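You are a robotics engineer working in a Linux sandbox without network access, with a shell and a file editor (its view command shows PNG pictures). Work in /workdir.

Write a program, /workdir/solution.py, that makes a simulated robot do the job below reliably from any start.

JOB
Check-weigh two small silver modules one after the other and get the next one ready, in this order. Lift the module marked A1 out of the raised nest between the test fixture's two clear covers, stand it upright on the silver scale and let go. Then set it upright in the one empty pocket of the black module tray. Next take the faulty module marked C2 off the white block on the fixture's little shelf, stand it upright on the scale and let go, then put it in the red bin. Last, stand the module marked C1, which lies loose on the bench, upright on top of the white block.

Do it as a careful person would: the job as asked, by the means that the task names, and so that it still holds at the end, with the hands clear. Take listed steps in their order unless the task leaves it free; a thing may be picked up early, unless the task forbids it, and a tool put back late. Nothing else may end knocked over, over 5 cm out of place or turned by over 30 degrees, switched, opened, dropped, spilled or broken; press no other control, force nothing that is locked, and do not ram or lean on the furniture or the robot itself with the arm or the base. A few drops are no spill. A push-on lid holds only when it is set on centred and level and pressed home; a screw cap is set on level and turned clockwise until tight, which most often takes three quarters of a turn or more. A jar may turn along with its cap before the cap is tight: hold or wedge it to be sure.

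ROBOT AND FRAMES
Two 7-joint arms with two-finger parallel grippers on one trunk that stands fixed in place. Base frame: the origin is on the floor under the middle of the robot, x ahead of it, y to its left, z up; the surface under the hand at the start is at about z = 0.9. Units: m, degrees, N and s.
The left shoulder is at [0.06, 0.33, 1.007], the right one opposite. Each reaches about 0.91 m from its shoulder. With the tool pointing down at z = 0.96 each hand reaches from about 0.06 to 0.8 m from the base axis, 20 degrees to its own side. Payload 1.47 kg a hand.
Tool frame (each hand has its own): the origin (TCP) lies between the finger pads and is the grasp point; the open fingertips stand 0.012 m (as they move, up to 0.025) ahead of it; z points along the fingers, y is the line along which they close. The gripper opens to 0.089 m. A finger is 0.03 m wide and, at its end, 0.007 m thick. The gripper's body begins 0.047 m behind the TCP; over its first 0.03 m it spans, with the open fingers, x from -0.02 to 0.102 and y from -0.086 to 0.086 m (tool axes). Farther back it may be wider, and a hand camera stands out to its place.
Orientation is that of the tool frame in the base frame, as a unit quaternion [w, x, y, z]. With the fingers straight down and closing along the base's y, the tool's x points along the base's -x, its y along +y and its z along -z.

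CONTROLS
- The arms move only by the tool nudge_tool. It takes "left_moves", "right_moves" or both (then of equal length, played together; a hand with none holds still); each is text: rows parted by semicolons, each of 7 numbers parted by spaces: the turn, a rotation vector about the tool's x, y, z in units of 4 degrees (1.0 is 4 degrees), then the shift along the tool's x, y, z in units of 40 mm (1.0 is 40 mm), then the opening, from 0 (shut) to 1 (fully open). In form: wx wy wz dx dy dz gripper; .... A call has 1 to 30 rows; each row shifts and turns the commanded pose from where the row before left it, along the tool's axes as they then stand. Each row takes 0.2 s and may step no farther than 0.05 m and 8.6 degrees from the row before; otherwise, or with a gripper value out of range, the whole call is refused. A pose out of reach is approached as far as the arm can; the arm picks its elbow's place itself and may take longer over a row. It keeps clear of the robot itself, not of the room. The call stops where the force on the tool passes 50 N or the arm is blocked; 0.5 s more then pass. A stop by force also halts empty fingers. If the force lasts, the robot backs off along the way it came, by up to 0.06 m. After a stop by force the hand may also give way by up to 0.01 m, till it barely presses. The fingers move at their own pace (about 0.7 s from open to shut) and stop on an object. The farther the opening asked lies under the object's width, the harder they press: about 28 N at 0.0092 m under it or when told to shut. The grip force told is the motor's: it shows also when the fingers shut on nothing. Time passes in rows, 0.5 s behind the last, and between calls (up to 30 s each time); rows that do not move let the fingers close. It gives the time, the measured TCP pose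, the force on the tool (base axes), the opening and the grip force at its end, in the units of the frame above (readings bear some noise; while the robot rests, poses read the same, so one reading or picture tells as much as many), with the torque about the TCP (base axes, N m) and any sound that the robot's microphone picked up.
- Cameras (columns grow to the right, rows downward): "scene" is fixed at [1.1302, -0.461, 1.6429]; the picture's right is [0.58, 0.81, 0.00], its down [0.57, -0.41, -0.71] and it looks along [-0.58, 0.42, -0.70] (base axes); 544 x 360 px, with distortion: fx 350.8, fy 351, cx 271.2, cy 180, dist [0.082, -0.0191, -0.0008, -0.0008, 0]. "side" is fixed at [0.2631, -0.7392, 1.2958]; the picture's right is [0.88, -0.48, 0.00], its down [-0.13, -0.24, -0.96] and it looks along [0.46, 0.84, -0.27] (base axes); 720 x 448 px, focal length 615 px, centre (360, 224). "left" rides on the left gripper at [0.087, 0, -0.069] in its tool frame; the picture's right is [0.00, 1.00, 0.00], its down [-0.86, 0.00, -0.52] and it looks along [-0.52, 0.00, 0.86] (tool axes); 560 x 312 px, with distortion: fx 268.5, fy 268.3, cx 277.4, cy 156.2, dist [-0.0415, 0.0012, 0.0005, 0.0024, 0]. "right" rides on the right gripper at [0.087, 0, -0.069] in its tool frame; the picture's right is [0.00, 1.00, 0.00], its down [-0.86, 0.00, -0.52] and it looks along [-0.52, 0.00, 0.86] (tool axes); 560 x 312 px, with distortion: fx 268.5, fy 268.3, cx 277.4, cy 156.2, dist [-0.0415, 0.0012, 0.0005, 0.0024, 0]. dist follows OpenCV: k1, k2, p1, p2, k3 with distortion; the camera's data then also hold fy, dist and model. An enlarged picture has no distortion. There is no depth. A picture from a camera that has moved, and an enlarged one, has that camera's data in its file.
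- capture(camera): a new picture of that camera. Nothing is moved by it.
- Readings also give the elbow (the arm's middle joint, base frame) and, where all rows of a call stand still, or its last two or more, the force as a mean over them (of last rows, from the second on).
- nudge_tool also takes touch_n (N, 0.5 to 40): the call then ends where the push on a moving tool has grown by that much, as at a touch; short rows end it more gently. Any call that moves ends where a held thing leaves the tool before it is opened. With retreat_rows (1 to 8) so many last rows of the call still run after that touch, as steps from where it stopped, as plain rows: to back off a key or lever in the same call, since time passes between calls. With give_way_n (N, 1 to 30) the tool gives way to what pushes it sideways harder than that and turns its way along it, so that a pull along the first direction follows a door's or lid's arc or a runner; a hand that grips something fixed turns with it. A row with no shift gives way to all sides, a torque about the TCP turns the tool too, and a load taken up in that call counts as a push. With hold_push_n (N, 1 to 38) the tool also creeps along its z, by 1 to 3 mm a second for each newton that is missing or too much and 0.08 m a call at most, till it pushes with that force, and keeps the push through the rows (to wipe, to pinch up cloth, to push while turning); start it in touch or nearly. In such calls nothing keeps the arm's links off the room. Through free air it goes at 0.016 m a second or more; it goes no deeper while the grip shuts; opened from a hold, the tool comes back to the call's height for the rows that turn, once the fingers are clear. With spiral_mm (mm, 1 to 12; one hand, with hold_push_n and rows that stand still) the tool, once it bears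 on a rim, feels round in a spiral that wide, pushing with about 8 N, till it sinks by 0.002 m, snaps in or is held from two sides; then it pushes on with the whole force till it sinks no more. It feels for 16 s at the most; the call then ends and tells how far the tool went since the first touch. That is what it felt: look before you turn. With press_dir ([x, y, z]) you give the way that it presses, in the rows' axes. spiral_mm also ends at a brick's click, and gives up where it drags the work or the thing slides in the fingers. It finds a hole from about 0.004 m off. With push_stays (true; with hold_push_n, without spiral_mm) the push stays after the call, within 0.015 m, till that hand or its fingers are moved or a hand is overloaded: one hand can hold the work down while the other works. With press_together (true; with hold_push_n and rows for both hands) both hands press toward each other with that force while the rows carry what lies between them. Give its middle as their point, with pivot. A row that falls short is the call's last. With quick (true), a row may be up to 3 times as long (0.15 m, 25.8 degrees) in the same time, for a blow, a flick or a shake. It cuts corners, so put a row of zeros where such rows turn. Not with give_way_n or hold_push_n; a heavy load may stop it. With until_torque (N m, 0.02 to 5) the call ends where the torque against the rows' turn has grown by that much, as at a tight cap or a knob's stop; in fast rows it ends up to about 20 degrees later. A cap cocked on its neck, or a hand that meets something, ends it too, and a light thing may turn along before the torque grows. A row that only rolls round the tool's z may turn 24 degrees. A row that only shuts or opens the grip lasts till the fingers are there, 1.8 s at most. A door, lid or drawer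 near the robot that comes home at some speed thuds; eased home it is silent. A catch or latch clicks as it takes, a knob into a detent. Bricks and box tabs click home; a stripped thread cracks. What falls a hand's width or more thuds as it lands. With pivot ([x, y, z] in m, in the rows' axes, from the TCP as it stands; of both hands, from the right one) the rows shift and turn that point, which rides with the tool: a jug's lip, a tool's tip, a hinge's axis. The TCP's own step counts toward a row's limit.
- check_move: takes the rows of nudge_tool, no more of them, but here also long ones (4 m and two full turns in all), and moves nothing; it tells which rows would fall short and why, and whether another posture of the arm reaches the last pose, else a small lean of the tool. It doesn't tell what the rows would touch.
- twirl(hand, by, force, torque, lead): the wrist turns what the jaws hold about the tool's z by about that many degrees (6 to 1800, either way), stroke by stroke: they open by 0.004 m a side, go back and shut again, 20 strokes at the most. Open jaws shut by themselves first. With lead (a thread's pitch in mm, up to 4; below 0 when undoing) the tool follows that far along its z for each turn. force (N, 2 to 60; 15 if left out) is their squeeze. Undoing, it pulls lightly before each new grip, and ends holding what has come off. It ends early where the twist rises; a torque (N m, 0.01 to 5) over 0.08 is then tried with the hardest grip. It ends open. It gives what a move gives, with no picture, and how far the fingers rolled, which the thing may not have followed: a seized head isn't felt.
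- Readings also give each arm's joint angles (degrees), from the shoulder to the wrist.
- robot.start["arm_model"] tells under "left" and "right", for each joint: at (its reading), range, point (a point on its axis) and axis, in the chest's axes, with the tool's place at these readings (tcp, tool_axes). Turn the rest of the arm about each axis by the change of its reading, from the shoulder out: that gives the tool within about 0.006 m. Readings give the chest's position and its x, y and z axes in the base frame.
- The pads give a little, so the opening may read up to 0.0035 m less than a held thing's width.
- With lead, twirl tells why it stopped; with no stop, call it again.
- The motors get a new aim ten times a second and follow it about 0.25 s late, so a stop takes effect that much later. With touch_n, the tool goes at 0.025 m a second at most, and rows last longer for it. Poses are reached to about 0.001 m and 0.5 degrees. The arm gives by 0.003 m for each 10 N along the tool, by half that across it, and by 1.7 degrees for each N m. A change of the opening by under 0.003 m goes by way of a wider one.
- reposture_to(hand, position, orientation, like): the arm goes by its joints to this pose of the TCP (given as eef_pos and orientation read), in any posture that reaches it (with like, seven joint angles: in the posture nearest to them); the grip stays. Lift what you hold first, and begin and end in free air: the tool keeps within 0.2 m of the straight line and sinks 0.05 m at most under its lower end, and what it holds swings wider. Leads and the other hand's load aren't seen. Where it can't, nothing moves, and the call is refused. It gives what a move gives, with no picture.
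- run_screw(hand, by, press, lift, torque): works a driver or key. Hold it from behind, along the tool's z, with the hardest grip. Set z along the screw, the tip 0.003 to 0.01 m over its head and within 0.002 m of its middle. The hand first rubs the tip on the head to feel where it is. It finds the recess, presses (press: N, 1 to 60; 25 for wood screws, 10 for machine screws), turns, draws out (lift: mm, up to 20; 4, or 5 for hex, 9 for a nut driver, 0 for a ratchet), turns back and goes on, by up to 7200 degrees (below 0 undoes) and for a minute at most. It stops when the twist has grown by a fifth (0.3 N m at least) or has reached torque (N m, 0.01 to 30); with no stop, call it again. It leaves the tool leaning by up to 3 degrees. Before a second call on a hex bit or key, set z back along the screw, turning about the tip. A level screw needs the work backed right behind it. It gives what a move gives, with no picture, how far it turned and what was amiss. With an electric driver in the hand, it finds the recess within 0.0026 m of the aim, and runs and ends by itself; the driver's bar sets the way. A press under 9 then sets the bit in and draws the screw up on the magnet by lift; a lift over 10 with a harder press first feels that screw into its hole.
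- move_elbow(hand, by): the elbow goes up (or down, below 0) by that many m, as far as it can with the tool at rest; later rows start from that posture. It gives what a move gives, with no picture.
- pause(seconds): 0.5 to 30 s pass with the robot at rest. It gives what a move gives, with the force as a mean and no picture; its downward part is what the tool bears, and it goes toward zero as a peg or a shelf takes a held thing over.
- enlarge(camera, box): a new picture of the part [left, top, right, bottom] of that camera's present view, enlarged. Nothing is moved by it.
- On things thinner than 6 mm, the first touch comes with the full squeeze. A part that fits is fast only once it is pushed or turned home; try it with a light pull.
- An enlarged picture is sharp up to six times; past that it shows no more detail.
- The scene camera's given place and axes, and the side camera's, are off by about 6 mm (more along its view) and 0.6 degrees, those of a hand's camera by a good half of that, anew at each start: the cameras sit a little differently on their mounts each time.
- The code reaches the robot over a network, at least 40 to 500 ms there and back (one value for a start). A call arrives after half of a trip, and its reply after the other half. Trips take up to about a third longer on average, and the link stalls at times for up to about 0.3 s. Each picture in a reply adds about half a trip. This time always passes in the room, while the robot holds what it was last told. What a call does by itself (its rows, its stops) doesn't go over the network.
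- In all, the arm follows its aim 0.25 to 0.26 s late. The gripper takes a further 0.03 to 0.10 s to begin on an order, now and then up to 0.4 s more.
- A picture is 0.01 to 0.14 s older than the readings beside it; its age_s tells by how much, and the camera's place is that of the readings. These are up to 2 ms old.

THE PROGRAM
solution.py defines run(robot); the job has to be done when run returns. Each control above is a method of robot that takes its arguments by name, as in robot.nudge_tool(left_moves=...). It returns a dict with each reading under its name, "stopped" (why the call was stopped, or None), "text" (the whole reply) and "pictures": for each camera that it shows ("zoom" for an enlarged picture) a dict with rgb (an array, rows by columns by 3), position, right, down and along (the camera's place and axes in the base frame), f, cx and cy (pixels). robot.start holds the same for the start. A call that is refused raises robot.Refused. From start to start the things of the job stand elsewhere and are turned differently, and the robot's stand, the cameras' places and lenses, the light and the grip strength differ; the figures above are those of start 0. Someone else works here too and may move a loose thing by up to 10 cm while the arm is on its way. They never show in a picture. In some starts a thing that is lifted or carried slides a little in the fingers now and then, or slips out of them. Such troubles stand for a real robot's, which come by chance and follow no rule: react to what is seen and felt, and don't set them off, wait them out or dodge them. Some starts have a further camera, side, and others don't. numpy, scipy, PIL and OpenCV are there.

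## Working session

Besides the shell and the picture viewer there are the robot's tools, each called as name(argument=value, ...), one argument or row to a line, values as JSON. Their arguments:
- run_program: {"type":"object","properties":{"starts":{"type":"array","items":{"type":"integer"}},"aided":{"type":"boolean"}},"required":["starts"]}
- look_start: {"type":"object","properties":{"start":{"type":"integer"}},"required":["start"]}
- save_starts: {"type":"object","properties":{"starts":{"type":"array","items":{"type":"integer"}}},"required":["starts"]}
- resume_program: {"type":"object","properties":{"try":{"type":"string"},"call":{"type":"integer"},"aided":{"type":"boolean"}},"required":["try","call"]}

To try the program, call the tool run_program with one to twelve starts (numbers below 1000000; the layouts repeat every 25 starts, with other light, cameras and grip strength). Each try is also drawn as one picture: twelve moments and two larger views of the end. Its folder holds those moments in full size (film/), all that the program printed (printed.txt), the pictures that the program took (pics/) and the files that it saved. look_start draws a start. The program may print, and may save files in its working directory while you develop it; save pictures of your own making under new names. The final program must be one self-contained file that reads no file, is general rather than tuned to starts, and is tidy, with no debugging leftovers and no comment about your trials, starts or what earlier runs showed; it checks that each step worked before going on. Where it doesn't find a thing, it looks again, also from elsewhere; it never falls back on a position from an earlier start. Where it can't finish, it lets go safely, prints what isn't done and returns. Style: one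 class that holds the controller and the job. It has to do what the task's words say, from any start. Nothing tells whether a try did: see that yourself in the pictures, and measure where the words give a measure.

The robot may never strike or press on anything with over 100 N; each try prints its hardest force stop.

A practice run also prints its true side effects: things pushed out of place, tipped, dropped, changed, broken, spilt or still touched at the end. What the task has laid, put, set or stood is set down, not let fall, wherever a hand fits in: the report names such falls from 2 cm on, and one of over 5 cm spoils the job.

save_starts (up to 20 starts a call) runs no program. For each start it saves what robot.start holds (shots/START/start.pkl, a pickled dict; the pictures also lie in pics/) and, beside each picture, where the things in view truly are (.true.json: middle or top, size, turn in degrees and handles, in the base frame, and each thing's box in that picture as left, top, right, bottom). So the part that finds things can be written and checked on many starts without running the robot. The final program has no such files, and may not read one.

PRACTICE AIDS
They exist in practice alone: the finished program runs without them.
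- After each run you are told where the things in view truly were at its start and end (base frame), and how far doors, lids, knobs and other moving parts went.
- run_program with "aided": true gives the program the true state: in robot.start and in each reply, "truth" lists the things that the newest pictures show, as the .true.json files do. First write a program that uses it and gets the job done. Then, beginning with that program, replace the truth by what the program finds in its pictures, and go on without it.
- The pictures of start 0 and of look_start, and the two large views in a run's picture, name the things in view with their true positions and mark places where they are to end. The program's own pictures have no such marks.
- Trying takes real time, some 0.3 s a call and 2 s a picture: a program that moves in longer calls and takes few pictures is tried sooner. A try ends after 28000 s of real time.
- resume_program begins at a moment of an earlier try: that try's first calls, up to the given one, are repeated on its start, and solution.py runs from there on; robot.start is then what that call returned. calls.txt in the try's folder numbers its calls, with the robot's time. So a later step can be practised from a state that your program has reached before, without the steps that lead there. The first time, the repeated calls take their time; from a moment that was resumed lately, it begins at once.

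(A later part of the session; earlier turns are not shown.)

```bash
cd /workdir; cat > summ.py <<'E'
import pickle,json,glob,numpy as np
for s in range(25):
    try: d=pickle.load(open(f'shots/{s}/start.pkl','rb'))
    except: continue
    t=json.load(open(f'shots/{s}/pics/000_scene.true.json'))['things']
    print('==',s,list(d['pictures']), d['pictures']['scene']['position'], d['left_eef_pos'], d['right_eef_pos'], d['chest position'])
    for x in t:
        if 'tare' in x['name']: continue
        print('   ',x['name'],x.get('centre',x.get('top')),x['size'],x['yaw'],x.get('tilt'))
E
python3 summ.py
```

```text
== 0 ['scene', 'right', 'left', 'side'] [ 1.1302 -0.461   1.6429] [0.3764, 0.1085, 1.2376] [0.3559, -0.1633, 1.1918] [-0.0001, -0.0001, 1.0071]
    small silver module [0.898, -0.229, 0.96] [0.032, 0.04, 0.028] 90.0 0
    bench scale pan [0.588, -0.05, 0.919] [0.146, 0.14] -90.0 None
    corner tray pocket [0.71, 0.118, 0.904] [0.05, 0.054] -90.0 None
    small silver module [0.699, -0.079, 0.987] [0.032, 0.04, 0.028] 90.0 0
    red reject bin [0.422, 0.347, 0.902] [0.1, 0.14] -91.0 None
    small silver module [0.634, -0.23, 0.915] [0.032, 0.04, 0.028] 82.0 3
    white setting block [0.699, -0.079, 0.964] [0.079, 0.05, 0.018] 90.0 0
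    bench scale [0.57, -0.05, 0.91] [0.17, 0.22, 0.018] -90.0 1
    red reject bin [0.422, 0.347, 0.927] [0.11, 0.15, 0.055] -91.0 0
== 1 ['scene', 'right', 'left', 'side'] [ 1.188  -0.4389  1.6091] [0.3053, 0.0973, 1.2533] [0.3401, -0.1938, 1.2658] [-0.0, 0.0002, 1.0071]
    small silver module [0.898, -0.279, 0.96] [0.032, 0.04, 0.028] 90.0 0
    bench scale pan [0.564, -0.1, 0.918] [0.146, 0.14] -90.0 None
    corner tray pocket [0.686, 0.067, 0.904] [0.05, 0.054] -90.0 None
    small silver module [0.699, -0.13, 0.987] [0.032, 0.04, 0.028] 90.0 0
    red reject bin [0.436, 0.215, 0.902] [0.1, 0.14] 86.0 None
    small silver module [0.596, -0.27, 0.914] [0.032, 0.04, 0.028] 90.0 0
    white setting block [0.699, -0.13, 0.964] [0.079, 0.05, 0.018] 90.0 0
    red reject bin [0.436, 0.215, 0.927] [0.11, 0.15, 0.055] 86.0 0
    bench scale [0.546, -0.1, 0.909] [0.17, 0.22, 0.018] -90.0 0
== 2 ['scene', 'right', 'left', 'side'] [0.5075 0.4714 1.7918] [0.3755, 0.111, 1.2004] [0.3255, -0.2179, 1.2517] [-0.0001, 0.0001, 1.0071]
    small silver module [0.848, -0.279, 0.96] [0.032, 0.04, 0.028] 90.0 0
    bench scale pan [0.528, -0.1, 0.918] [0.146, 0.14] -90.0 None
    corner tray pocket [0.65, 0.068, 0.904] [0.05, 0.054] -90.0 None
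    small silver module [0.649, -0.129, 0.987] [0.032, 0.04, 0.028] 90.0 0
    red reject bin [0.436, 0.179, 0.902] [0.1, 0.14] 104.0 None
    small silver module [0.576, -0.284, 0.914] [0.032, 0.04, 0.028] -64.0 0
    white setting block [0.649, -0.129, 0.964] [0.079, 0.05, 0.018] 90.0 0
    red reject bin [0.436, 0.179, 0.927] [0.11, 0.15, 0.055] 104.0 0
    bench scale [0.51, -0.1, 0.909] [0.17, 0.22, 0.018] -90.0 0
    small silver module [0.65, 0.123, 0.918] [0.032, 0.04, 0.028] -88.0 0
    small silver module [0.65, 0.178, 0.918] [0.032, 0.04, 0.028] -90.0 0
    small silver module [0.65, 0.233, 0.918] [0.032, 0.04, 0.028] -92.0 0
    black module tray [0.68, 0.15, 0.906] [0.226, 0.124, 0.012] -90.0 0
    small silver module [0.71, 0.123, 0.918] [0.032, 0.04, 0.028] -89.0 0
    small silver module [0.71, 0.068, 0.918] [0.032, 0.04, 0.028] -87.0 0
== 3 ['scene', 'right', 'left', 'side'] [ 1.1074 -0.41    1.6117] [0.3763, 0.1092, 1.2357] [0.3349, -0.2027, 1.1903] [-0.0002, 0.0001, 1.0071]
    small silver module [0.848, -0.229, 0.96] [0.032, 0.04, 0.028] 90.0 0
    bench scale pan [0.504, -0.05, 0.918] [0.146, 0.14] -90.0 None
    corner tray pocket [0.626, 0.118, 0.904] [0.05, 0.054] -90.0 None
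    small silver module [0.649, -0.079, 0.987] [0.032, 0.04, 0.028] 90.0 0
    red reject bin [0.403, 0.14, 0.902] [0.1, 0.14] 86.0 None
    small silver module [0.577, -0.201, 0.914] [0.032, 0.04, 0.028] 43.0 0
    white setting block [0.649, -0.079, 0.964] [0.079, 0.05, 0.018] 90.0 0
    red reject bin [0.403, 0.14, 0.927] [0.11, 0.15, 0.055] 86.0 0
    bench scale [0.486, -0.05, 0.909] [0.17, 0.22, 0.018] -90.0 0
    small silver module [0.626, 0.173, 0.918] [0.032, 0.04, 0.028] -88.0 0
    small silver module [0.626, 0.228, 0.918] [0.032, 0.04, 0.028] -90.0 0
    small silver module [0.626, 0.283, 0.918] [0.032, 0.04, 0.028] -92.0 0
    black module tray [0.656, 0.2, 0.906] [0.226, 0.124, 0.012] -90.0 0
    small silver module [0.686, 0.118, 0.918] [0.032, 0.04, 0.028] -87.0 0
== 4 ['scene', 'right', 'left', 'side'] [ 0.4283 -0.8684  1.751 ] [0.3714, 0.1239, 1.2037] [0.2519, -0.5523, 1.263] [-0.0001, 0.0001, 1.0068]
    small silver module [0.848, -0.279, 0.96] [0.032, 0.04, 0.028] 90.0 0
    bench scale pan [0.523, -0.1, 0.918] [0.146, 0.14] -90.0 None
    corner tray pocket [0.645, 0.067, 0.904] [0.05, 0.054] -90.0 None
    small silver module [0.649, -0.13, 0.987] [0.032, 0.04, 0.028] 90.0 0
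    red reject bin [0.434, 0.315, 0.902] [0.1, 0.14] 22.0 None
    small silver module [0.555, -0.27, 0.914] [0.032, 0.04, 0.028] 90.0 0
    white setting block [0.649, -0.13, 0.964] [0.079, 0.05, 0.018] 90.0 0
    red reject bin [0.434, 0.315, 0.927] [0.11, 0.15, 0.055] 22.0 0
    bench scale [0.505, -0.1, 0.909] [0.17, 0.22, 0.018] -90.0 0
    small silver module [0.645, 0.123, 0.918] [0.032, 0.04, 0.028] -88.0 0
    small silver module [0.645, 0.178, 0.918] [0.032, 0.04, 0.028] -90.0 0
    small silver module [0.645, 0.233, 0.918] [0.032, 0.04, 0.028] -92.0 0
    black module tray [0.675, 0.15, 0.906] [0.226, 0.124, 0.012] -90.0 0
    small silver module [0.705, 0.123, 0.918] [0.032, 0.04, 0.028] -89.0 0
    small silver module [0.705, 0.178, 0.918] [0.032, 0.04, 0.028] -91.0 0
== 5 ['scene', 'right', 'left', 'side'] [0.9861 0.393  1.7791] [0.3774, 0.1047, 1.2202] [0.3401, -0.1944, 1.2056] [-0.0, 0.0001, 1.0071]
    small silver module [0.898, -0.229, 0.96] [0.032, 0.04, 0.028] 90.0 0
    bench scale pan [0.564, -0.05, 0.918] [0.146, 0.14] -90.0 None
    corner tray pocket [0.686, 0.117, 0.904] [0.05, 0.054] -90.0 None
    small silver module [0.699, -0.08, 0.987] [0.032, 0.04, 0.028] 90.0 0
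    red reject bin [0.367, 0.158, 0.902] [0.1, 0.14] 5.0 None
    small silver module [0.596, -0.22, 0.914] [0.032, 0.04, 0.028] 90.0 0
    white setting block [0.699, -0.08, 0.964] [0.079, 0.05, 0.018] 90.0 0
    red reject bin [0.367, 0.158, 0.927] [0.11, 0.15, 0.055] 5.0 0
    bench scale [0.546, -0.05, 0.909] [0.17, 0.22, 0.018] -90.0 0
    small silver module [0.686, 0.173, 0.918] [0.032, 0.04, 0.028] -88.0 0
== 6 ['scene', 'right', 'left', 'side'] [0.6605 0.7967 1.676 ] [0.3548, 0.1655, 1.2474] [0.3509, -0.1741, 1.1958] [-0.0, -0.0002, 1.0071]
    small silver module [0.898, -0.229, 0.96] [0.032, 0.04, 0.028] 90.0 0
    bench scale pan [0.562, -0.05, 0.918] [0.146, 0.14] -90.0 None
    corner tray pocket [0.684, 0.117, 0.904] [0.05, 0.054] -90.0 None
    small silver module [0.699, -0.08, 0.987] [0.032, 0.04, 0.028] 90.0 0
    red reject bin [0.413, 0.329, 0.902] [0.1, 0.14] 155.0 None
    small silver module [0.594, -0.22, 0.914] [0.032, 0.04, 0.028] 90.0 0
    white setting block [0.699, -0.08, 0.964] [0.079, 0.05, 0.018] 90.0 0
    bench scale [0.544, -0.05, 0.909] [0.17, 0.22, 0.018] -90.0 0
    red reject bin [0.413, 0.329, 0.927] [0.11, 0.15, 0.055] 155.0 0
== 7 ['scene', 'right', 'left', 'side'] [ 0.5681 -0.6398  1.6686] [0.374, 0.1164, 1.1805] [0.3395, -0.1951, 1.2704] [0.0003, -0.0, 1.0071]
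    small silver module [0.848, -0.229, 0.96] [0.032, 0.04, 0.028] 90.0 0
    bench scale pan [0.503, -0.05, 0.918] [0.146, 0.14] -90.0 None
    corner tray pocket [0.625, 0.118, 0.904] [0.05, 0.054] -90.0 None
    small silver module [0.649, -0.079, 0.987] [0.032, 0.04, 0.028] 90.0 0
    red reject bin [0.39, 0.171, 0.902] [0.1, 0.14] 120.0 None
    small silver module [0.555, -0.218, 0.914] [0.032, 0.04, 0.028] -165.0 0
    white setting block [0.649, -0.079, 0.964] [0.079, 0.05, 0.018] 90.0 0
    red reject bin [0.39, 0.171, 0.927] [0.11, 0.15, 0.055] 120.0 0
    bench scale [0.485, -0.05, 0.909] [0.17, 0.22, 0.018] -90.0 0
    small silver module [0.625, 0.173, 0.918] [0.032, 0.04, 0.028] -88.0 0
    small silver module [0.625, 0.228, 0.918] [0.032, 0.04, 0.028] -90.0 0
    small silver module [0.625, 0.283, 0.918] [0.032, 0.04, 0.028] -92.0 0
    black module tray [0.655, 0.2, 0.906] [0.226, 0.124, 0.012] -90.0 0
    small silver module [0.685, 0.118, 0.918] [0.032, 0.04, 0.028] -87.0 0
    small silver module [0.685, 0.173, 0.918] [0.032, 0.04, 0.028] -89.0 0
== 8 ['scene', 'right', 'left', 'side'] [1.0521 0.4773 1.6449] [0.3718, 0.1227, 1.1992] [0.3539, -0.1673, 1.1948] [-0.0, 0.0, 1.0071]
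    small silver module [0.848, -0.229, 0.96] [0.032, 0.04, 0.028] 90.0 0
    bench scale pan [0.51, -0.05, 0.918] [0.146, 0.14] -90.0 None
    corner tray pocket [0.632, 0.117, 0.904] [0.05, 0.054] -90.0 None
    small silver module [0.649, -0.08, 0.987] [0.032, 0.04, 0.028] 90.0 0
    red reject bin [0.434, 0.204, 0.902] [0.1, 0.14] -134.0 None
    small silver module [0.572, -0.229, 0.914] [0.032, 0.04, 0.028] -38.0 0
    white setting block [0.649, -0.08, 0.964] [0.079, 0.05, 0.018] 90.0 0
    red reject bin [0.434, 0.204, 0.927] [0.11, 0.15, 0.055] -134.0 0
    bench scale [0.492, -0.05, 0.909] [0.17, 0.22, 0.018] -90.0 0
    small silver module [0.632, 0.173, 0.918] [0.032, 0.04, 0.028] -88.0 0
    small silver module [0.632, 0.228, 0.918] [0.032, 0.04, 0.028] -90.0 0
    small silver module [0.632, 0.283, 0.918] [0.032, 0.04, 0.028] -92.0 0
    black module tray [0.662, 0.2, 0.906] [0.226, 0.124, 0.012] -90.0 0
    small silver module [0.692, 0.118, 0.918] [0.032, 0.04, 0.028] -87.0 0
    small silver module [0.692, 0.173, 0.918] [0.032, 0.04, 0.028] -89.0 0
== 9 ['scene', 'right', 'left', 'side'] [0.939  0.4245 1.8334] [0.3703, 0.1273, 1.1782] [0.3396, -0.617, 1.2041] [0.0, 0.0, 1.0071]
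    small silver module [0.848, -0.229, 0.96] [0.032, 0.04, 0.028] 90.0 0
    bench scale pan [0.507, -0.05, 0.918] [0.146, 0.14] -90.0 None
    corner tray pocket [0.629, 0.118, 0.904] [0.05, 0.054] -90.0 None
    small silver module [0.649, -0.079, 0.987] [0.032, 0.04, 0.028] 90.0 0
    red reject bin [0.45, 0.289, 0.902] [0.1, 0.14] -96.0 None
    small silver module [0.563, -0.226, 0.914] [0.032, 0.04, 0.028] -61.0 0
    white setting block [0.649, -0.079, 0.964] [0.079, 0.05, 0.018] 90.0 0
    red reject bin [0.45, 0.289, 0.927] [0.11, 0.15, 0.055] -96.0 0
    bench scale [0.489, -0.05, 0.909] [0.17, 0.22, 0.018] -90.0 0
    small silver module [0.629, 0.173, 0.918] [0.032, 0.04, 0.028] -88.0 0
    small silver module [0.629, 0.228, 0.918] [0.032, 0.04, 0.028] -90.0 0
    small silver module [0.629, 0.283, 0.918] [0.032, 0.04, 0.028] -92.0 0
    black module tray [0.659, 0.2, 0.906] [0.226, 0.124, 0.012] -90.0 0
    small silver module [0.689, 0.118, 0.918] [0.032, 0.04, 0.028] -87.0 0
    small silver module [0.689, 0.173, 0.918] [0.032, 0.04, 0.028] -89.0 0
== 10 ['scene', 'right', 'left', 'side'] [0.7988 0.6418 1.6704] [0.3042, 0.1012, 1.2801] [0.3466, -0.1822, 1.1806] [0.0, 0.0, 1.007]
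    small silver module [0.898, -0.279, 0.96] [0.032, 0.04, 0.028] 90.0 0
    bench scale pan [0.549, -0.1, 0.918] [0.146, 0.14] -90.0 None
    corner tray pocket [0.671, 0.068, 0.904] [0.05, 0.054] -90.0 None
    small silver module [0.699, -0.129, 0.987] [0.032, 0.04, 0.028] 90.0 0
    red reject bin [0.416, 0.188, 0.902] [0.1, 0.14] 39.0 None
    small silver module [0.572, -0.26, 0.914] [0.032, 0.04, 0.028] -14.0 0
    white setting block [0.699, -0.129, 0.964] [0.079, 0.05, 0.018] 90.0 0
    bench scale [0.531, -0.1, 0.909] [0.17, 0.22, 0.018] -90.0 0
    red reject bin [0.416, 0.188, 0.927] [0.11, 0.15, 0.055] 39.0 0
== 11 ['scene', 'right', 'left', 'side'] [0.9698 0.3794 1.8618] [0.313, 0.0682, 1.2681] [0.335, -0.2026, 1.2144] [0.0001, -0.0, 1.0069]
    small silver module [0.848, -0.329, 0.96] [0.032, 0.04, 0.028] 90.0 0
    bench scale pan [0.513, -0.15, 0.918] [0.146, 0.14] -90.0 None
    corner tray pocket [0.635, 0.018, 0.904] [0.05, 0.054] -90.0 None
    small silver module [0.649, -0.179, 0.987] [0.032, 0.04, 0.028] 90.0 0
    red reject bin [0.463, 0.305, 0.902] [0.1, 0.14] 164.0 None
    small silver module [0.545, -0.32, 0.914] [0.032, 0.04, 0.028] 90.0 0
    white setting block [0.649, -0.179, 0.964] [0.079, 0.05, 0.018] 90.0 0
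    bench scale [0.495, -0.15, 0.909] [0.17, 0.22, 0.018] -90.0 0
    red reject bin [0.463, 0.305, 0.927] [0.11, 0.15, 0.055] 164.0 0
== 12 ['scene', 'right', 'left', 'side'] [0.8993 0.4571 1.739 ] [0.3773, 0.1053, 1.2038] [0.33, -0.6258, 1.2379] [0.0, 0.0, 1.007]
    small silver module [0.848, -0.229, 0.96] [0.032, 0.04, 0.028] 90.0 0
    bench scale pan [0.5, -0.05, 0.918] [0.146, 0.14] -90.0 None
    corner tray pocket [0.622, 0.117, 0.904] [0.05, 0.054] -90.0 None
    small silver module [0.649, -0.08, 0.987] [0.032, 0.04, 0.028] 90.0 0
    red reject bin [0.369, 0.159, 0.902] [0.1, 0.14] 82.0 None
    small silver module [0.55, -0.206, 0.914] [0.032, 0.04, 0.028] 111.0 0
    white setting block [0.649, -0.08, 0.964] [0.079, 0.05, 0.018] 90.0 0
    red reject bin [0.369, 0.159, 0.927] [0.11, 0.15, 0.055] 82.0 0
    bench scale [0.482, -0.05, 0.909] [0.17, 0.22, 0.018] -90.0 0
    small silver module [0.622, 0.173, 0.918] [0.032, 0.04, 0.028] -88.0 0
    small silver module [0.622, 0.228, 0.918] [0.032, 0.04, 0.028] -90.0 0
    small silver module [0.622, 0.283, 0.918] [0.032, 0.04, 0.028] -92.0 0
    black module tray [0.652, 0.2, 0.906] [0.226, 0.124, 0.012] -90.0 0
    small silver module [0.682, 0.118, 0.918] [0.032, 0.04, 0.028] -87.0 0
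    small silver module [0.682, 0.173, 0.918] [0.032, 0.04, 0.028] -89.0 0
== 13 ['scene', 'right', 'left', 'side'] [ 1.1527 -0.4291  2.1107] [0.3722, 0.121, 1.181] [0.3483, -0.179, 1.1926] [-0.0002, 0.0001, 1.0069]
    small silver module [0.848, -0.279, 0.96] [0.032, 0.04, 0.028] 90.0 0
    bench scale pan [0.524, -0.1, 0.918] [0.146, 0.14] -90.0 None
    corner tray pocket [0.646, 0.067, 0.904] [0.05, 0.054] -90.0 None
    small silver module [0.649, -0.13, 0.987] [0.032, 0.04, 0.028] 90.0 0
    red reject bin [0.414, 0.304, 0.902] [0.1, 0.14] -180.0 None
    small silver module [0.581, -0.279, 0.915] [0.032, 0.04, 0.028] 42.0 3
    white setting block [0.649, -0.13, 0.964] [0.079, 0.05, 0.018] 90.0 0
    red reject bin [0.414, 0.304, 0.927] [0.11, 0.15, 0.055] -180.0 0
    bench scale [0.506, -0.1, 0.909] [0.17, 0.22, 0.018] -90.0 0
    small silver module [0.646, 0.123, 0.918] [0.032, 0.04, 0.028] -88.0 0
    small silver module [0.646, 0.178, 0.918] [0.032, 0.04, 0.028] -90.0 0
    small silver module [0.646, 0.233, 0.918] [0.032, 0.04, 0.028] -92.0 0
    black module tray [0.676, 0.15, 0.906] [0.226, 0.124, 0.012] -90.0 0
    small silver module [0.706, 0.123, 0.918] [0.032, 0.04, 0.028] -89.0 0
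    small silver module [0.706, 0.068, 0.918] [0.032, 0.04, 0.028] -87.0 0
== 15 ['scene', 'right', 'left', 'side'] [ 0.8093 -0.6932  1.6299] [0.3537, 0.1677, 1.2632] [0.327, -0.3299, 1.2294] [0.0001, -0.0001, 1.007]
    small silver module [0.848, -0.179, 0.96] [0.032, 0.04, 0.028] 90.0 0
    bench scale pan [0.515, 0.0, 0.918] [0.146, 0.14] -90.0 None
    corner tray pocket [0.637, 0.168, 0.904] [0.05, 0.054] -90.0 None
    small silver module [0.649, -0.03, 0.987] [0.032, 0.04, 0.028] 90.0 0
    red reject bin [0.387, 0.337, 0.902] [0.1, 0.14] -148.0 None
    small silver module [0.579, -0.155, 0.914] [0.032, 0.04, 0.028] 19.0 0
    white setting block [0.649, -0.03, 0.964] [0.079, 0.05, 0.018] 90.0 0
    red reject bin [0.387, 0.337, 0.927] [0.11, 0.15, 0.055] -148.0 0
    bench scale [0.497, 0.0, 0.909] [0.17, 0.22, 0.018] -90.0 0
== 16 ['scene', 'right', 'left', 'side'] [1.0674 0.4478 1.7251] [0.3702, 0.1273, 1.1918] [0.245, -0.5584, 1.2727] [0.0, -0.0, 1.0071]
    small silver module [0.898, -0.279, 0.96] [0.032, 0.04, 0.028] 90.0 0
    bench scale pan [0.567, -0.1, 0.918] [0.146, 0.14] -90.0 None
    corner tray pocket [0.689, 0.067, 0.904] [0.05, 0.054] -90.0 None
    small silver module [0.699, -0.13, 0.987] [0.032, 0.04, 0.028] 90.0 0
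    red reject bin [0.397, 0.17, 0.902] [0.1, 0.14] -116.0 None
    small silver module [0.599, -0.27, 0.914] [0.032, 0.04, 0.028] 90.0 0
    white setting block [0.699, -0.13, 0.964] [0.079, 0.05, 0.018] 90.0 0
    red reject bin [0.397, 0.17, 0.927] [0.11, 0.15, 0.055] -116.0 0
    bench scale [0.549, -0.1, 0.909] [0.17, 0.22, 0.018] -90.0 0
    small silver module [0.689, 0.123, 0.918] [0.032, 0.04, 0.028] -88.0 0
    small silver module [0.689, 0.178, 0.918] [0.032, 0.04, 0.028] -90.0 0
    small silver module [0.689, 0.233, 0.918] [0.032, 0.04, 0.028] -92.0 0
== 17 ['scene', 'right', 'left', 'side'] [0.6508 0.9461 1.7414] [0.2861, 0.2672, 1.1973] [0.419, -0.5072, 1.1565] [0.0, -0.0001, 1.007]
    small silver module [0.848, -0.029, 0.96] [0.032, 0.04, 0.028] 90.0 0
    bench scale pan [0.525, 0.15, 0.918] [0.146, 0.14] -90.0 None
    corner tray pocket [0.647, 0.317, 0.904] [0.05, 0.054] -90.0 None
    small silver module [0.649, 0.12, 0.987] [0.032, 0.04, 0.028] 90.0 0
    red reject bin [0.368, 0.542, 0.902] [0.1, 0.14] 112.0 None
    small silver module [0.578, -0.017, 0.915] [0.032, 0.04, 0.028] -49.0 3
    white setting block [0.649, 0.12, 0.964] [0.079, 0.05, 0.018] 90.0 0
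    bench scale [0.507, 0.15, 0.909] [0.17, 0.22, 0.018] -90.0 0
    red reject bin [0.368, 0.542, 0.927] [0.11, 0.15, 0.055] 112.0 0
== 18 ['scene', 'right', 'left', 'side'] [ 1.0257 -0.6086  1.5674] [0.3713, 0.1241, 1.2402] [0.327, -0.3299, 1.2293] [-0.0, 0.0001, 1.0071]
    small silver module [0.848, -0.229, 0.96] [0.032, 0.04, 0.028] 90.0 0
    bench scale pan [0.502, -0.05, 0.918] [0.146, 0.14] -90.0 None
    corner tray pocket [0.624, 0.117, 0.904] [0.05, 0.054] -90.0 None
    small silver module [0.649, -0.08, 0.987] [0.032, 0.04, 0.028] 90.0 0
    red reject bin [0.404, 0.225, 0.902] [0.1, 0.14] -59.0 None
    small silver module [0.531, -0.205, 0.914] [0.032, 0.04, 0.028] 40.0 0
    white setting block [0.649, -0.08, 0.964] [0.079, 0.05, 0.018] 90.0 0
    red reject bin [0.404, 0.225, 0.927] [0.11, 0.15, 0.055] -59.0 0
    bench scale [0.484, -0.05, 0.909] [0.17, 0.22, 0.018] -90.0 0
    small silver module [0.624, 0.173, 0.918] [0.032, 0.04, 0.028] -88.0 0
    small silver module [0.624, 0.228, 0.918] [0.032, 0.04, 0.028] -90.0 0
    small silver module [0.624, 0.283, 0.918] [0.032, 0.04, 0.028] -92.0 0
    black module tray [0.654, 0.2, 0.906] [0.226, 0.124, 0.012] -90.0 0
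== 19 ['scene', 'right', 'left', 'side'] [ 0.7418 -1.017   1.6076] [0.3737, 0.117, 1.226] [0.334, -0.6222, 1.2374] [-0.0002, -0.0, 1.0072]
    small silver module [0.898, -0.229, 0.96] [0.032, 0.04, 0.028] 90.0 0
    bench scale pan [0.567, -0.05, 0.918] [0.146, 0.14] -90.0 None
    corner tray pocket [0.689, 0.117, 0.904] [0.05, 0.054] -90.0 None
    small silver module [0.699, -0.08, 0.987] [0.032, 0.04, 0.028] 90.0 0
    red reject bin [0.491, 0.193, 0.902] [0.1, 0.14] -134.0 None
    small silver module [0.586, -0.215, 0.914] [0.032, 0.04, 0.028] 175.0 0
    white setting block [0.699, -0.08, 0.964] [0.079, 0.05, 0.018] 90.0 0
    red reject bin [0.491, 0.193, 0.927] [0.11, 0.15, 0.055] -134.0 0
    bench scale [0.549, -0.05, 0.909] [0.17, 0.22, 0.018] -90.0 0
    small silver module [0.689, 0.173, 0.918] [0.032, 0.04, 0.028] -88.0 0
== 20 ['scene', 'right', 'left', 'side'] [ 0.6652 -0.7182  1.5656] [0.3685, 0.1325, 1.2062] [0.3535, -0.1686, 1.1844] [-0.0001, -0.0002, 1.0068]
    small silver module [0.898, -0.229, 0.96] [0.032, 0.04, 0.028] 90.0 0
    bench scale pan [0.549, -0.05, 0.918] [0.146, 0.14] -90.0 None
    corner tray pocket [0.671, 0.118, 0.904] [0.05, 0.054] -90.0 None
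    small silver module [0.699, -0.079, 0.987] [0.032, 0.04, 0.028] 90.0 0
    red reject bin [0.473, 0.181, 0.902] [0.1, 0.14] -103.0 None
    small silver module [0.598, -0.226, 0.914] [0.032, 0.04, 0.028] -98.0 0
    white setting block [0.699, -0.079, 0.964] [0.079, 0.05, 0.018] 90.0 0
    red reject bin [0.473, 0.181, 0.927] [0.11, 0.15, 0.055] -103.0 0
    bench scale [0.531, -0.05, 0.909] [0.17, 0.22, 0.018] -90.0 0
    small silver module [0.671, 0.173, 0.918] [0.032, 0.04, 0.028] -88.0 0
    small silver module [0.671, 0.228, 0.918] [0.032, 0.04, 0.028] -90.0 0
    small silver module [0.671, 0.283, 0.918] [0.032, 0.04, 0.028] -92.0 0
== 21 ['scene', 'right', 'left', 'side'] [0.1667 0.7242 1.5788] [0.309, 0.0843, 1.2725] [0.2657, -0.5395, 1.249] [0.0002, 0.0001, 1.007]
    small silver module [0.848, -0.229, 0.96] [0.032, 0.04, 0.028] 90.0 0
    bench scale pan [0.51, -0.05, 0.918] [0.146, 0.14] -90.0 None
    corner tray pocket [0.632, 0.117, 0.904] [0.05, 0.054] -90.0 None
    small silver module [0.649, -0.08, 0.987] [0.032, 0.04, 0.028] 90.0 0
    red reject bin [0.425, 0.3, 0.902] [0.1, 0.14] 140.0 None
    small silver module [0.542, -0.22, 0.914] [0.032, 0.04, 0.028] 90.0 0
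    white setting block [0.649, -0.08, 0.964] [0.079, 0.05, 0.018] 90.0 0
    bench scale [0.492, -0.05, 0.909] [0.17, 0.22, 0.018] -90.0 0
    red reject bin [0.425, 0.3, 0.927] [0.11, 0.15, 0.055] 140.0 0
== 22 ['scene', 'right', 'left', 'side'] [ 1.3045 -0.4935  1.9579] [0.3492, 0.1775, 1.267] [0.3659, -0.1385, 1.2022] [-0.0, -0.0, 1.007]
    small silver module [0.898, -0.179, 0.96] [0.032, 0.04, 0.028] 90.0 0
    bench scale pan [0.554, 0.0, 0.918] [0.146, 0.14] -90.0 None
    corner tray pocket [0.676, 0.167, 0.904] [0.05, 0.054] -90.0 None
    small silver module [0.699, -0.03, 0.987] [0.032, 0.04, 0.028] 90.0 0
    red reject bin [0.458, 0.45, 0.902] [0.1, 0.14] 39.0 None
    small silver module [0.605, -0.17, 0.914] [0.032, 0.04, 0.028] -13.0 0
    white setting block [0.699, -0.03, 0.964] [0.079, 0.05, 0.018] 90.0 0
    bench scale [0.536, 0.0, 0.909] [0.17, 0.22, 0.018] -90.0 0
== 23 ['scene', 'right', 'left', 'side'] [ 0.2586 -0.7493  1.809 ] [0.3655, 0.1402, 1.2142] [0.2651, -0.5405, 1.2819] [0.0, 0.0, 1.0068]
    small silver module [0.848, -0.229, 0.96] [0.032, 0.04, 0.028] 90.0 0
    bench scale pan [0.54, -0.05, 0.919] [0.146, 0.14] -90.0 None
    corner tray pocket [0.662, 0.118, 0.904] [0.05, 0.054] -90.0 None
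    small silver module [0.649, -0.079, 0.987] [0.032, 0.04, 0.028] 90.0 0
    red reject bin [0.441, 0.278, 0.902] [0.1, 0.14] 145.0 None
    small silver module [0.572, -0.22, 0.914] [0.032, 0.04, 0.028] 90.0 0
    white setting block [0.649, -0.079, 0.964] [0.079, 0.05, 0.018] 90.0 0
    red reject bin [0.441, 0.278, 0.927] [0.11, 0.15, 0.055] 145.0 0
    bench scale [0.522, -0.05, 0.91] [0.17, 0.22, 0.018] -90.0 1
    small silver module [0.662, 0.173, 0.918] [0.032, 0.04, 0.028] -88.0 0
    small silver module [0.662, 0.228, 0.918] [0.032, 0.04, 0.028] -90.0 0
    small silver module [0.662, 0.283, 0.918] [0.032, 0.04, 0.028] -92.0 0
== 24 ['scene', 'right', 'left', 'side'] [0.6906 0.7434 1.5909] [0.2931, 0.1298, 1.282] [0.3473, -0.1805, 1.2055] [-0.0001, 0.0002, 1.0071]
    small silver module [0.848, -0.229, 0.96] [0.032, 0.04, 0.028] 90.0 0
    bench scale pan [0.496, -0.05, 0.918] [0.146, 0.14] -90.0 None
    corner tray pocket [0.618, 0.118, 0.904] [0.05, 0.054] -90.0 None
    small silver module [0.649, -0.079, 0.987] [0.032, 0.04, 0.028] 90.0 0
    red reject bin [0.418, 0.248, 0.902] [0.1, 0.14] -94.0 None
    small silver module [0.565, -0.214, 0.914] [0.032, 0.04, 0.028] 95.0 0
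    white setting block [0.649, -0.079, 0.964] [0.079, 0.05, 0.018] 90.0 0
    bench scale [0.478, -0.05, 0.909] [0.17, 0.22, 0.018] -90.0 0
    red reject bin [0.418, 0.248, 0.927] [0.11, 0.15, 0.055] -94.0 0
```

```bash
cd /workdir; cat > mont.py <<'E'
import sys,cv2,numpy as np
def mont(files,out,cols=3,scale=1.0,labels=None):
    ims=[cv2.imread(f) if isinstance(f,str) else f for f in files]
    h=max(i.shape[0] for i in ims); w=max(i.shape[1] for i in ims)
    rows=(len(ims)+cols-1)//cols
    M=np.zeros((rows*h,cols*w,3),np.uint8)
    for k,i in enumerate(ims):
        i=i.copy()
        lab=labels[k] if labels else (files[k][-34:] if isinstance(files[k],str) else str(k))
        cv2.putText(i,lab,(3,14),0,0.45,(0,255,255),1)
        M[k//cols*h:k//cols*h+i.shape[0],k%cols*w:k%cols*w+i.shape[1]]=i
    if scale!=1: M=cv2.resize(M,None,fx=scale,fy=scale,interpolation=cv2.INTER_AREA if scale<1 else cv2.INTER_CUBIC)
    cv2.imwrite(out,M)
if __name__=='__main__':
    mont(sys.argv[4:],sys.argv[1],int(sys.argv[2]),float(sys.argv[3]))
E
mkdir -p v; python3 mont.py v/a.png 3 1 shots/{0,1,2,4,5,6,9,13,17,19,21,22}/pics/000_scene.png;  python3 mont.py v/b.png 2 1 shots/{0,2,7,17,21,22}/pics/000_side.png
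```

```text
(no output)
```

View /workdir/v/a.png

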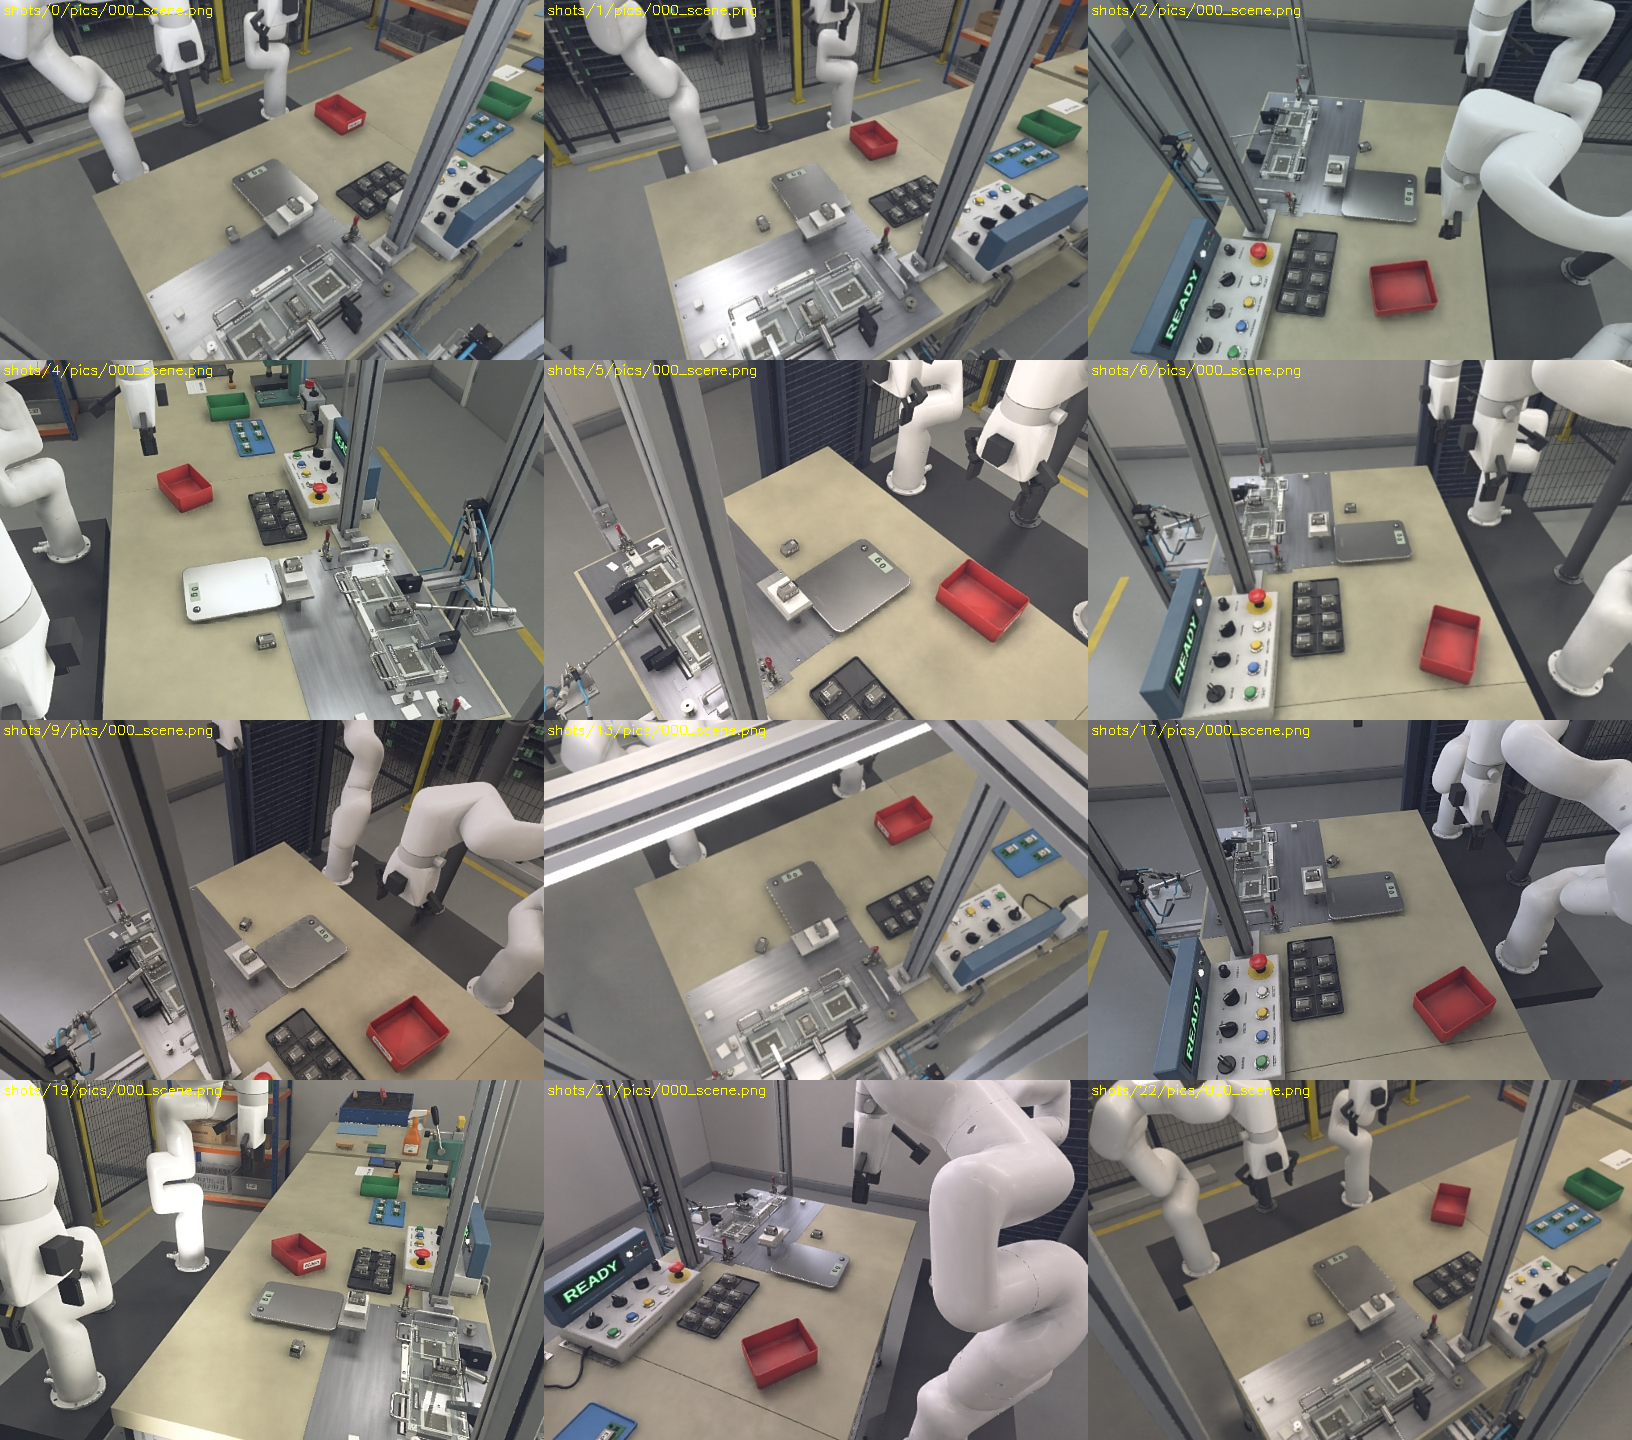

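View /workdir/v/b.png

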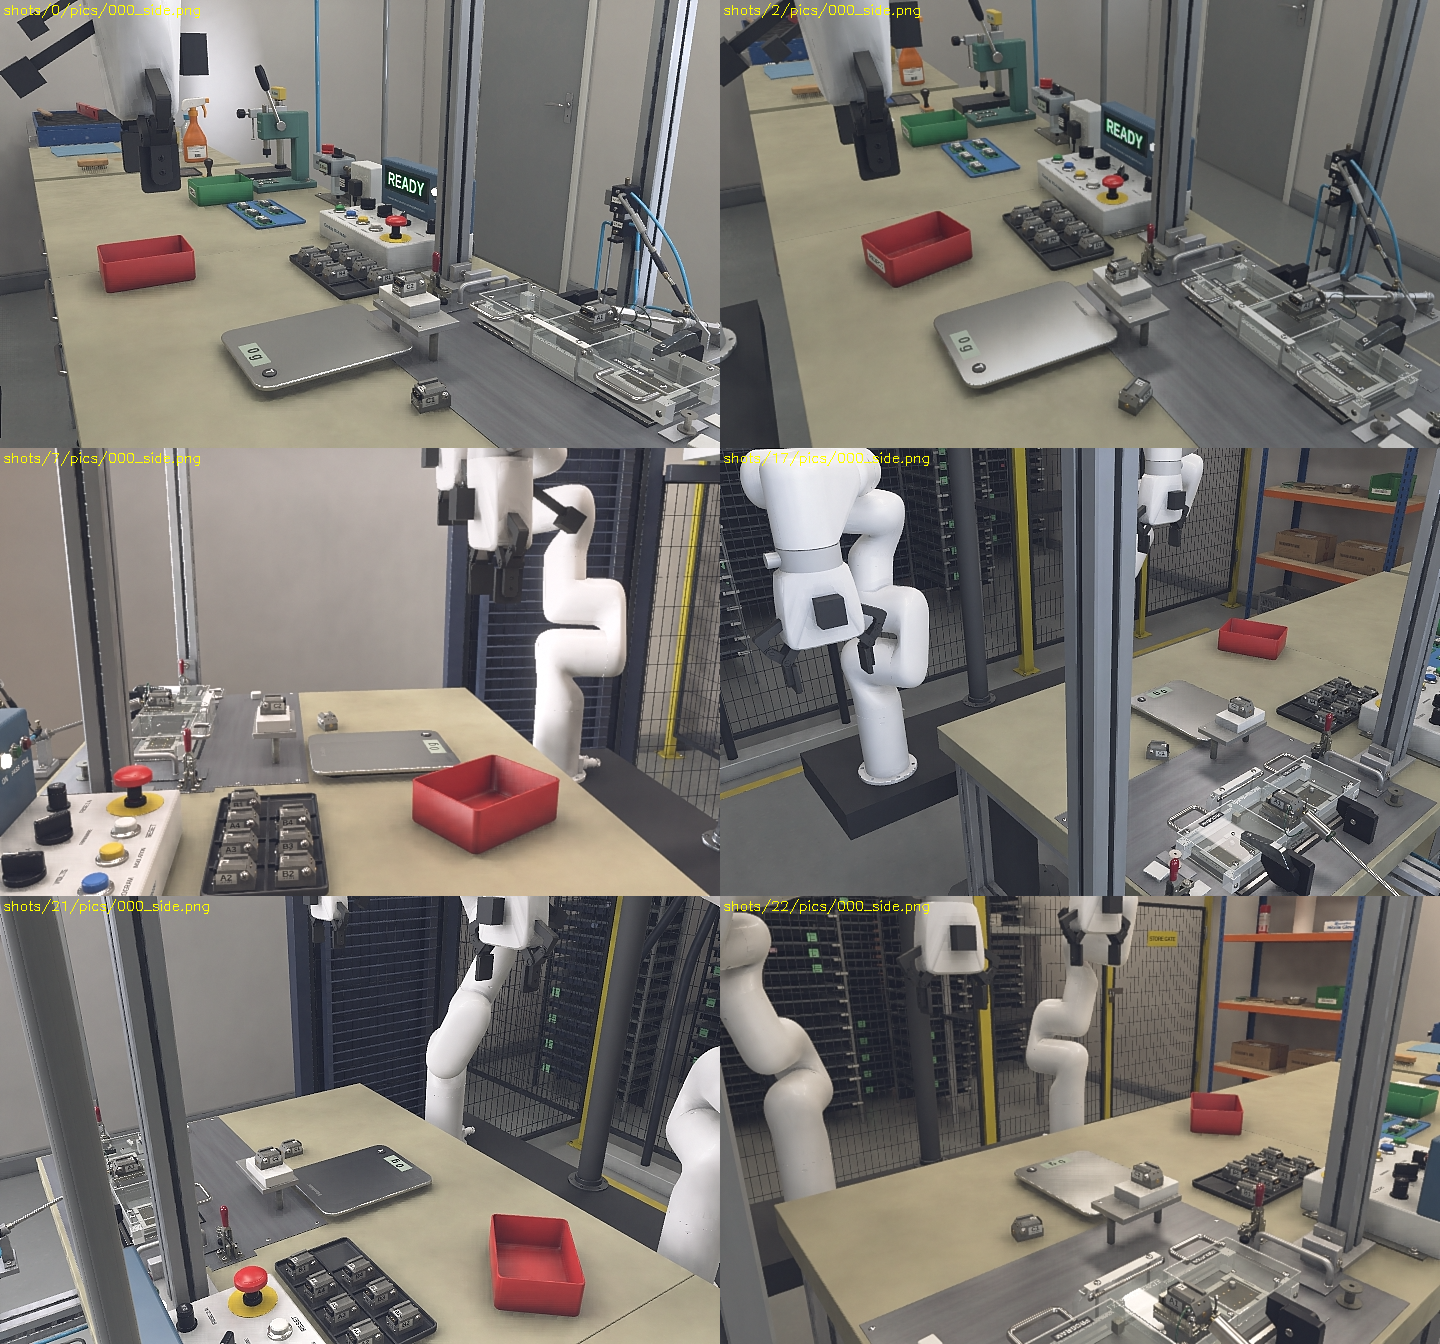

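```bash
cd /workdir; mkdir -p dev; cat > dev/base.py <<'E'
import numpy as np, cv2, pickle, time
from scipy.spatial.transform import Rotation as Rot

def quat_R(q): return Rot.from_quat([q[1],q[2],q[3],q[0]]).as_matrix()
def R_quat(R):
    x,y,z,w=Rot.from_matrix(R).as_quat(); return [w,x,y,z]
def tool_R(yaw,tilt,flip=True):
    """fingers down, leaning by tilt towards heading yaw; flip: camera on the far side"""
    R0=np.diag([1.,-1,-1]) if flip else np.diag([-1.,1,-1])
    return Rot.from_euler('z',yaw,degrees=True).as_matrix()@Rot.from_euler('y',-tilt,degrees=True).as_matrix()@R0

class Base:
    def __init__(s,robot):
        s.r=robot; s.last=robot.start; s.grip={'left':1.,'right':1.}; s.n=0
    def pose(s,h): return np.array(s.last[h+'_eef_pos']),quat_R(s.last[h+'_orientation'])
    def rows(s,p,R,p1,R1,g,step=0.04,ang=8.):
        rv=Rot.from_matrix(R.T@R1).as_rotvec()
        n=max(1,int(np.ceil(max(np.linalg.norm(p1-p)/step,np.degrees(np.linalg.norm(rv))/ang))))
        out=[];d=(p1-p)/n;dR=Rot.from_rotvec(rv/n).as_matrix()
        for i in range(n):
            out.append(list(np.degrees(rv/n)/4)+list(R.T@d/0.04)+[g]);R=R@dR
        return out
    def txt(s,rows): return '; '.join(' '.join('%.5f'%v for v in r) for r in rows)
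    def move(s,h,p1,R1=None,g=None,step=0.04,ang=8.,**kw):
        p,R=s.pose(h)
        if R1 is None:R1=R
        if g is not None:s.grip[h]=g
        rows=s.rows(p,R,np.array(p1,float),R1,s.grip[h],step,ang)
        for i in range(0,len(rows),30):
            s.last=s.r.nudge_tool(**{h+'_moves':s.txt(rows[i:i+30])},**kw)
            if s.last['stopped']:break
        p,R=s.pose(h)
        print('move',h,np.round(p1,4),'err',np.round((p-p1)*1000,1),round(np.degrees(Rot.from_matrix(R.T@R1).magnitude()),1),'stop',s.last['stopped'],'F',s.last[h+'_contact_force'],'op',s.last[h+'_opening'],'j',s.last[h+'_joint angles'],'t',s.last['clock'])
        return s.last
    def check(s,h,p1,R1):
        p,R=s.pose(h)
        return s.r.check_move(**{h+'_moves':s.txt(s.rows(p,R,np.array(p1,float),R1,1,0.2,40))})['text']
    def save(s,name,pic,extra=None):
        pickle.dump(dict(pic=pic,extra=extra),open(name+'.pkl','wb'))
    def zoom(s,cam,pic,P,rad):
        d=np.array(P)-pic['position']; z=d@pic['along']
        u=pic['cx']+pic['f']*(d@pic['right'])/z; v=pic['cy']+pic['f']*(d@pic['down'])/z
        r=pic['f']*rad/z
        H,W=pic['rgb'].shape[:2]
        box=[int(max(0,u-r*W/H)),int(max(0,v-r)),int(min(W,u+r*W/H)),int(min(H,v+r))]
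        o=s.r.enlarge(camera=cam,box=box)
        z=o['pictures']['zoom']
        print('zoom',cam,box,{k:(v.shape if k=='rgb' else v) for k,v in z.items()})
        return z
E
cat > dev/e1.py <<'E'
def run(robot):
    b=Base(robot)
    T=robot.start['truth']
    print(type(T), T if not isinstance(T,list) else len(T))
    print([m for m in dir(robot) if not m.startswith('_')])
    A=np.array([0.898,-0.229,0.96])
    P=robot.start['pictures']
    b.zoom('side',P['side'],A,0.09)
    b.zoom('side',P['side'],A,0.04)
    b.zoom('scene',P['scene'],A,0.08)
    b.zoom('side',P['side'],[0.634,-0.23,0.915],0.04)
    b.zoom('side',P['side'],[0.699,-0.079,0.97],0.06)
    o=b.move('right',[0.45,-0.25,1.2],tool_R(0,0,False))
    print(o['text']); print(o.keys(), o['pictures'].keys())
    for yaw in (90,-90):
        print(b.check('right',[0.45,-0.25,1.2],tool_R(yaw,0,False)))
    b.move('right',[0.45,-0.25,1.2],tool_R(-90,0,False))
    b.move('right',[0.5,-0.25,1.2],tool_R(0,0,True))
    for t in (30,35,40,45,50,55):
        print(t,b.check('right',A,tool_R(0,t)))
    b.move('right',[0.6,-0.2,1.2],tool_R(0,31))
    robot.capture(camera='right')
    b.move('right',[0.8,-0.229,1.12],tool_R(0,45))
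    o=robot.capture(camera='right'); print(o['text'])
    b.zoom('right',o['pictures']['right'],A,0.06)
    robot.capture(camera='side')
    robot.capture(camera='scene')
E
cat dev/base.py dev/e1.py > solution.py
```

```text
(no output)
```

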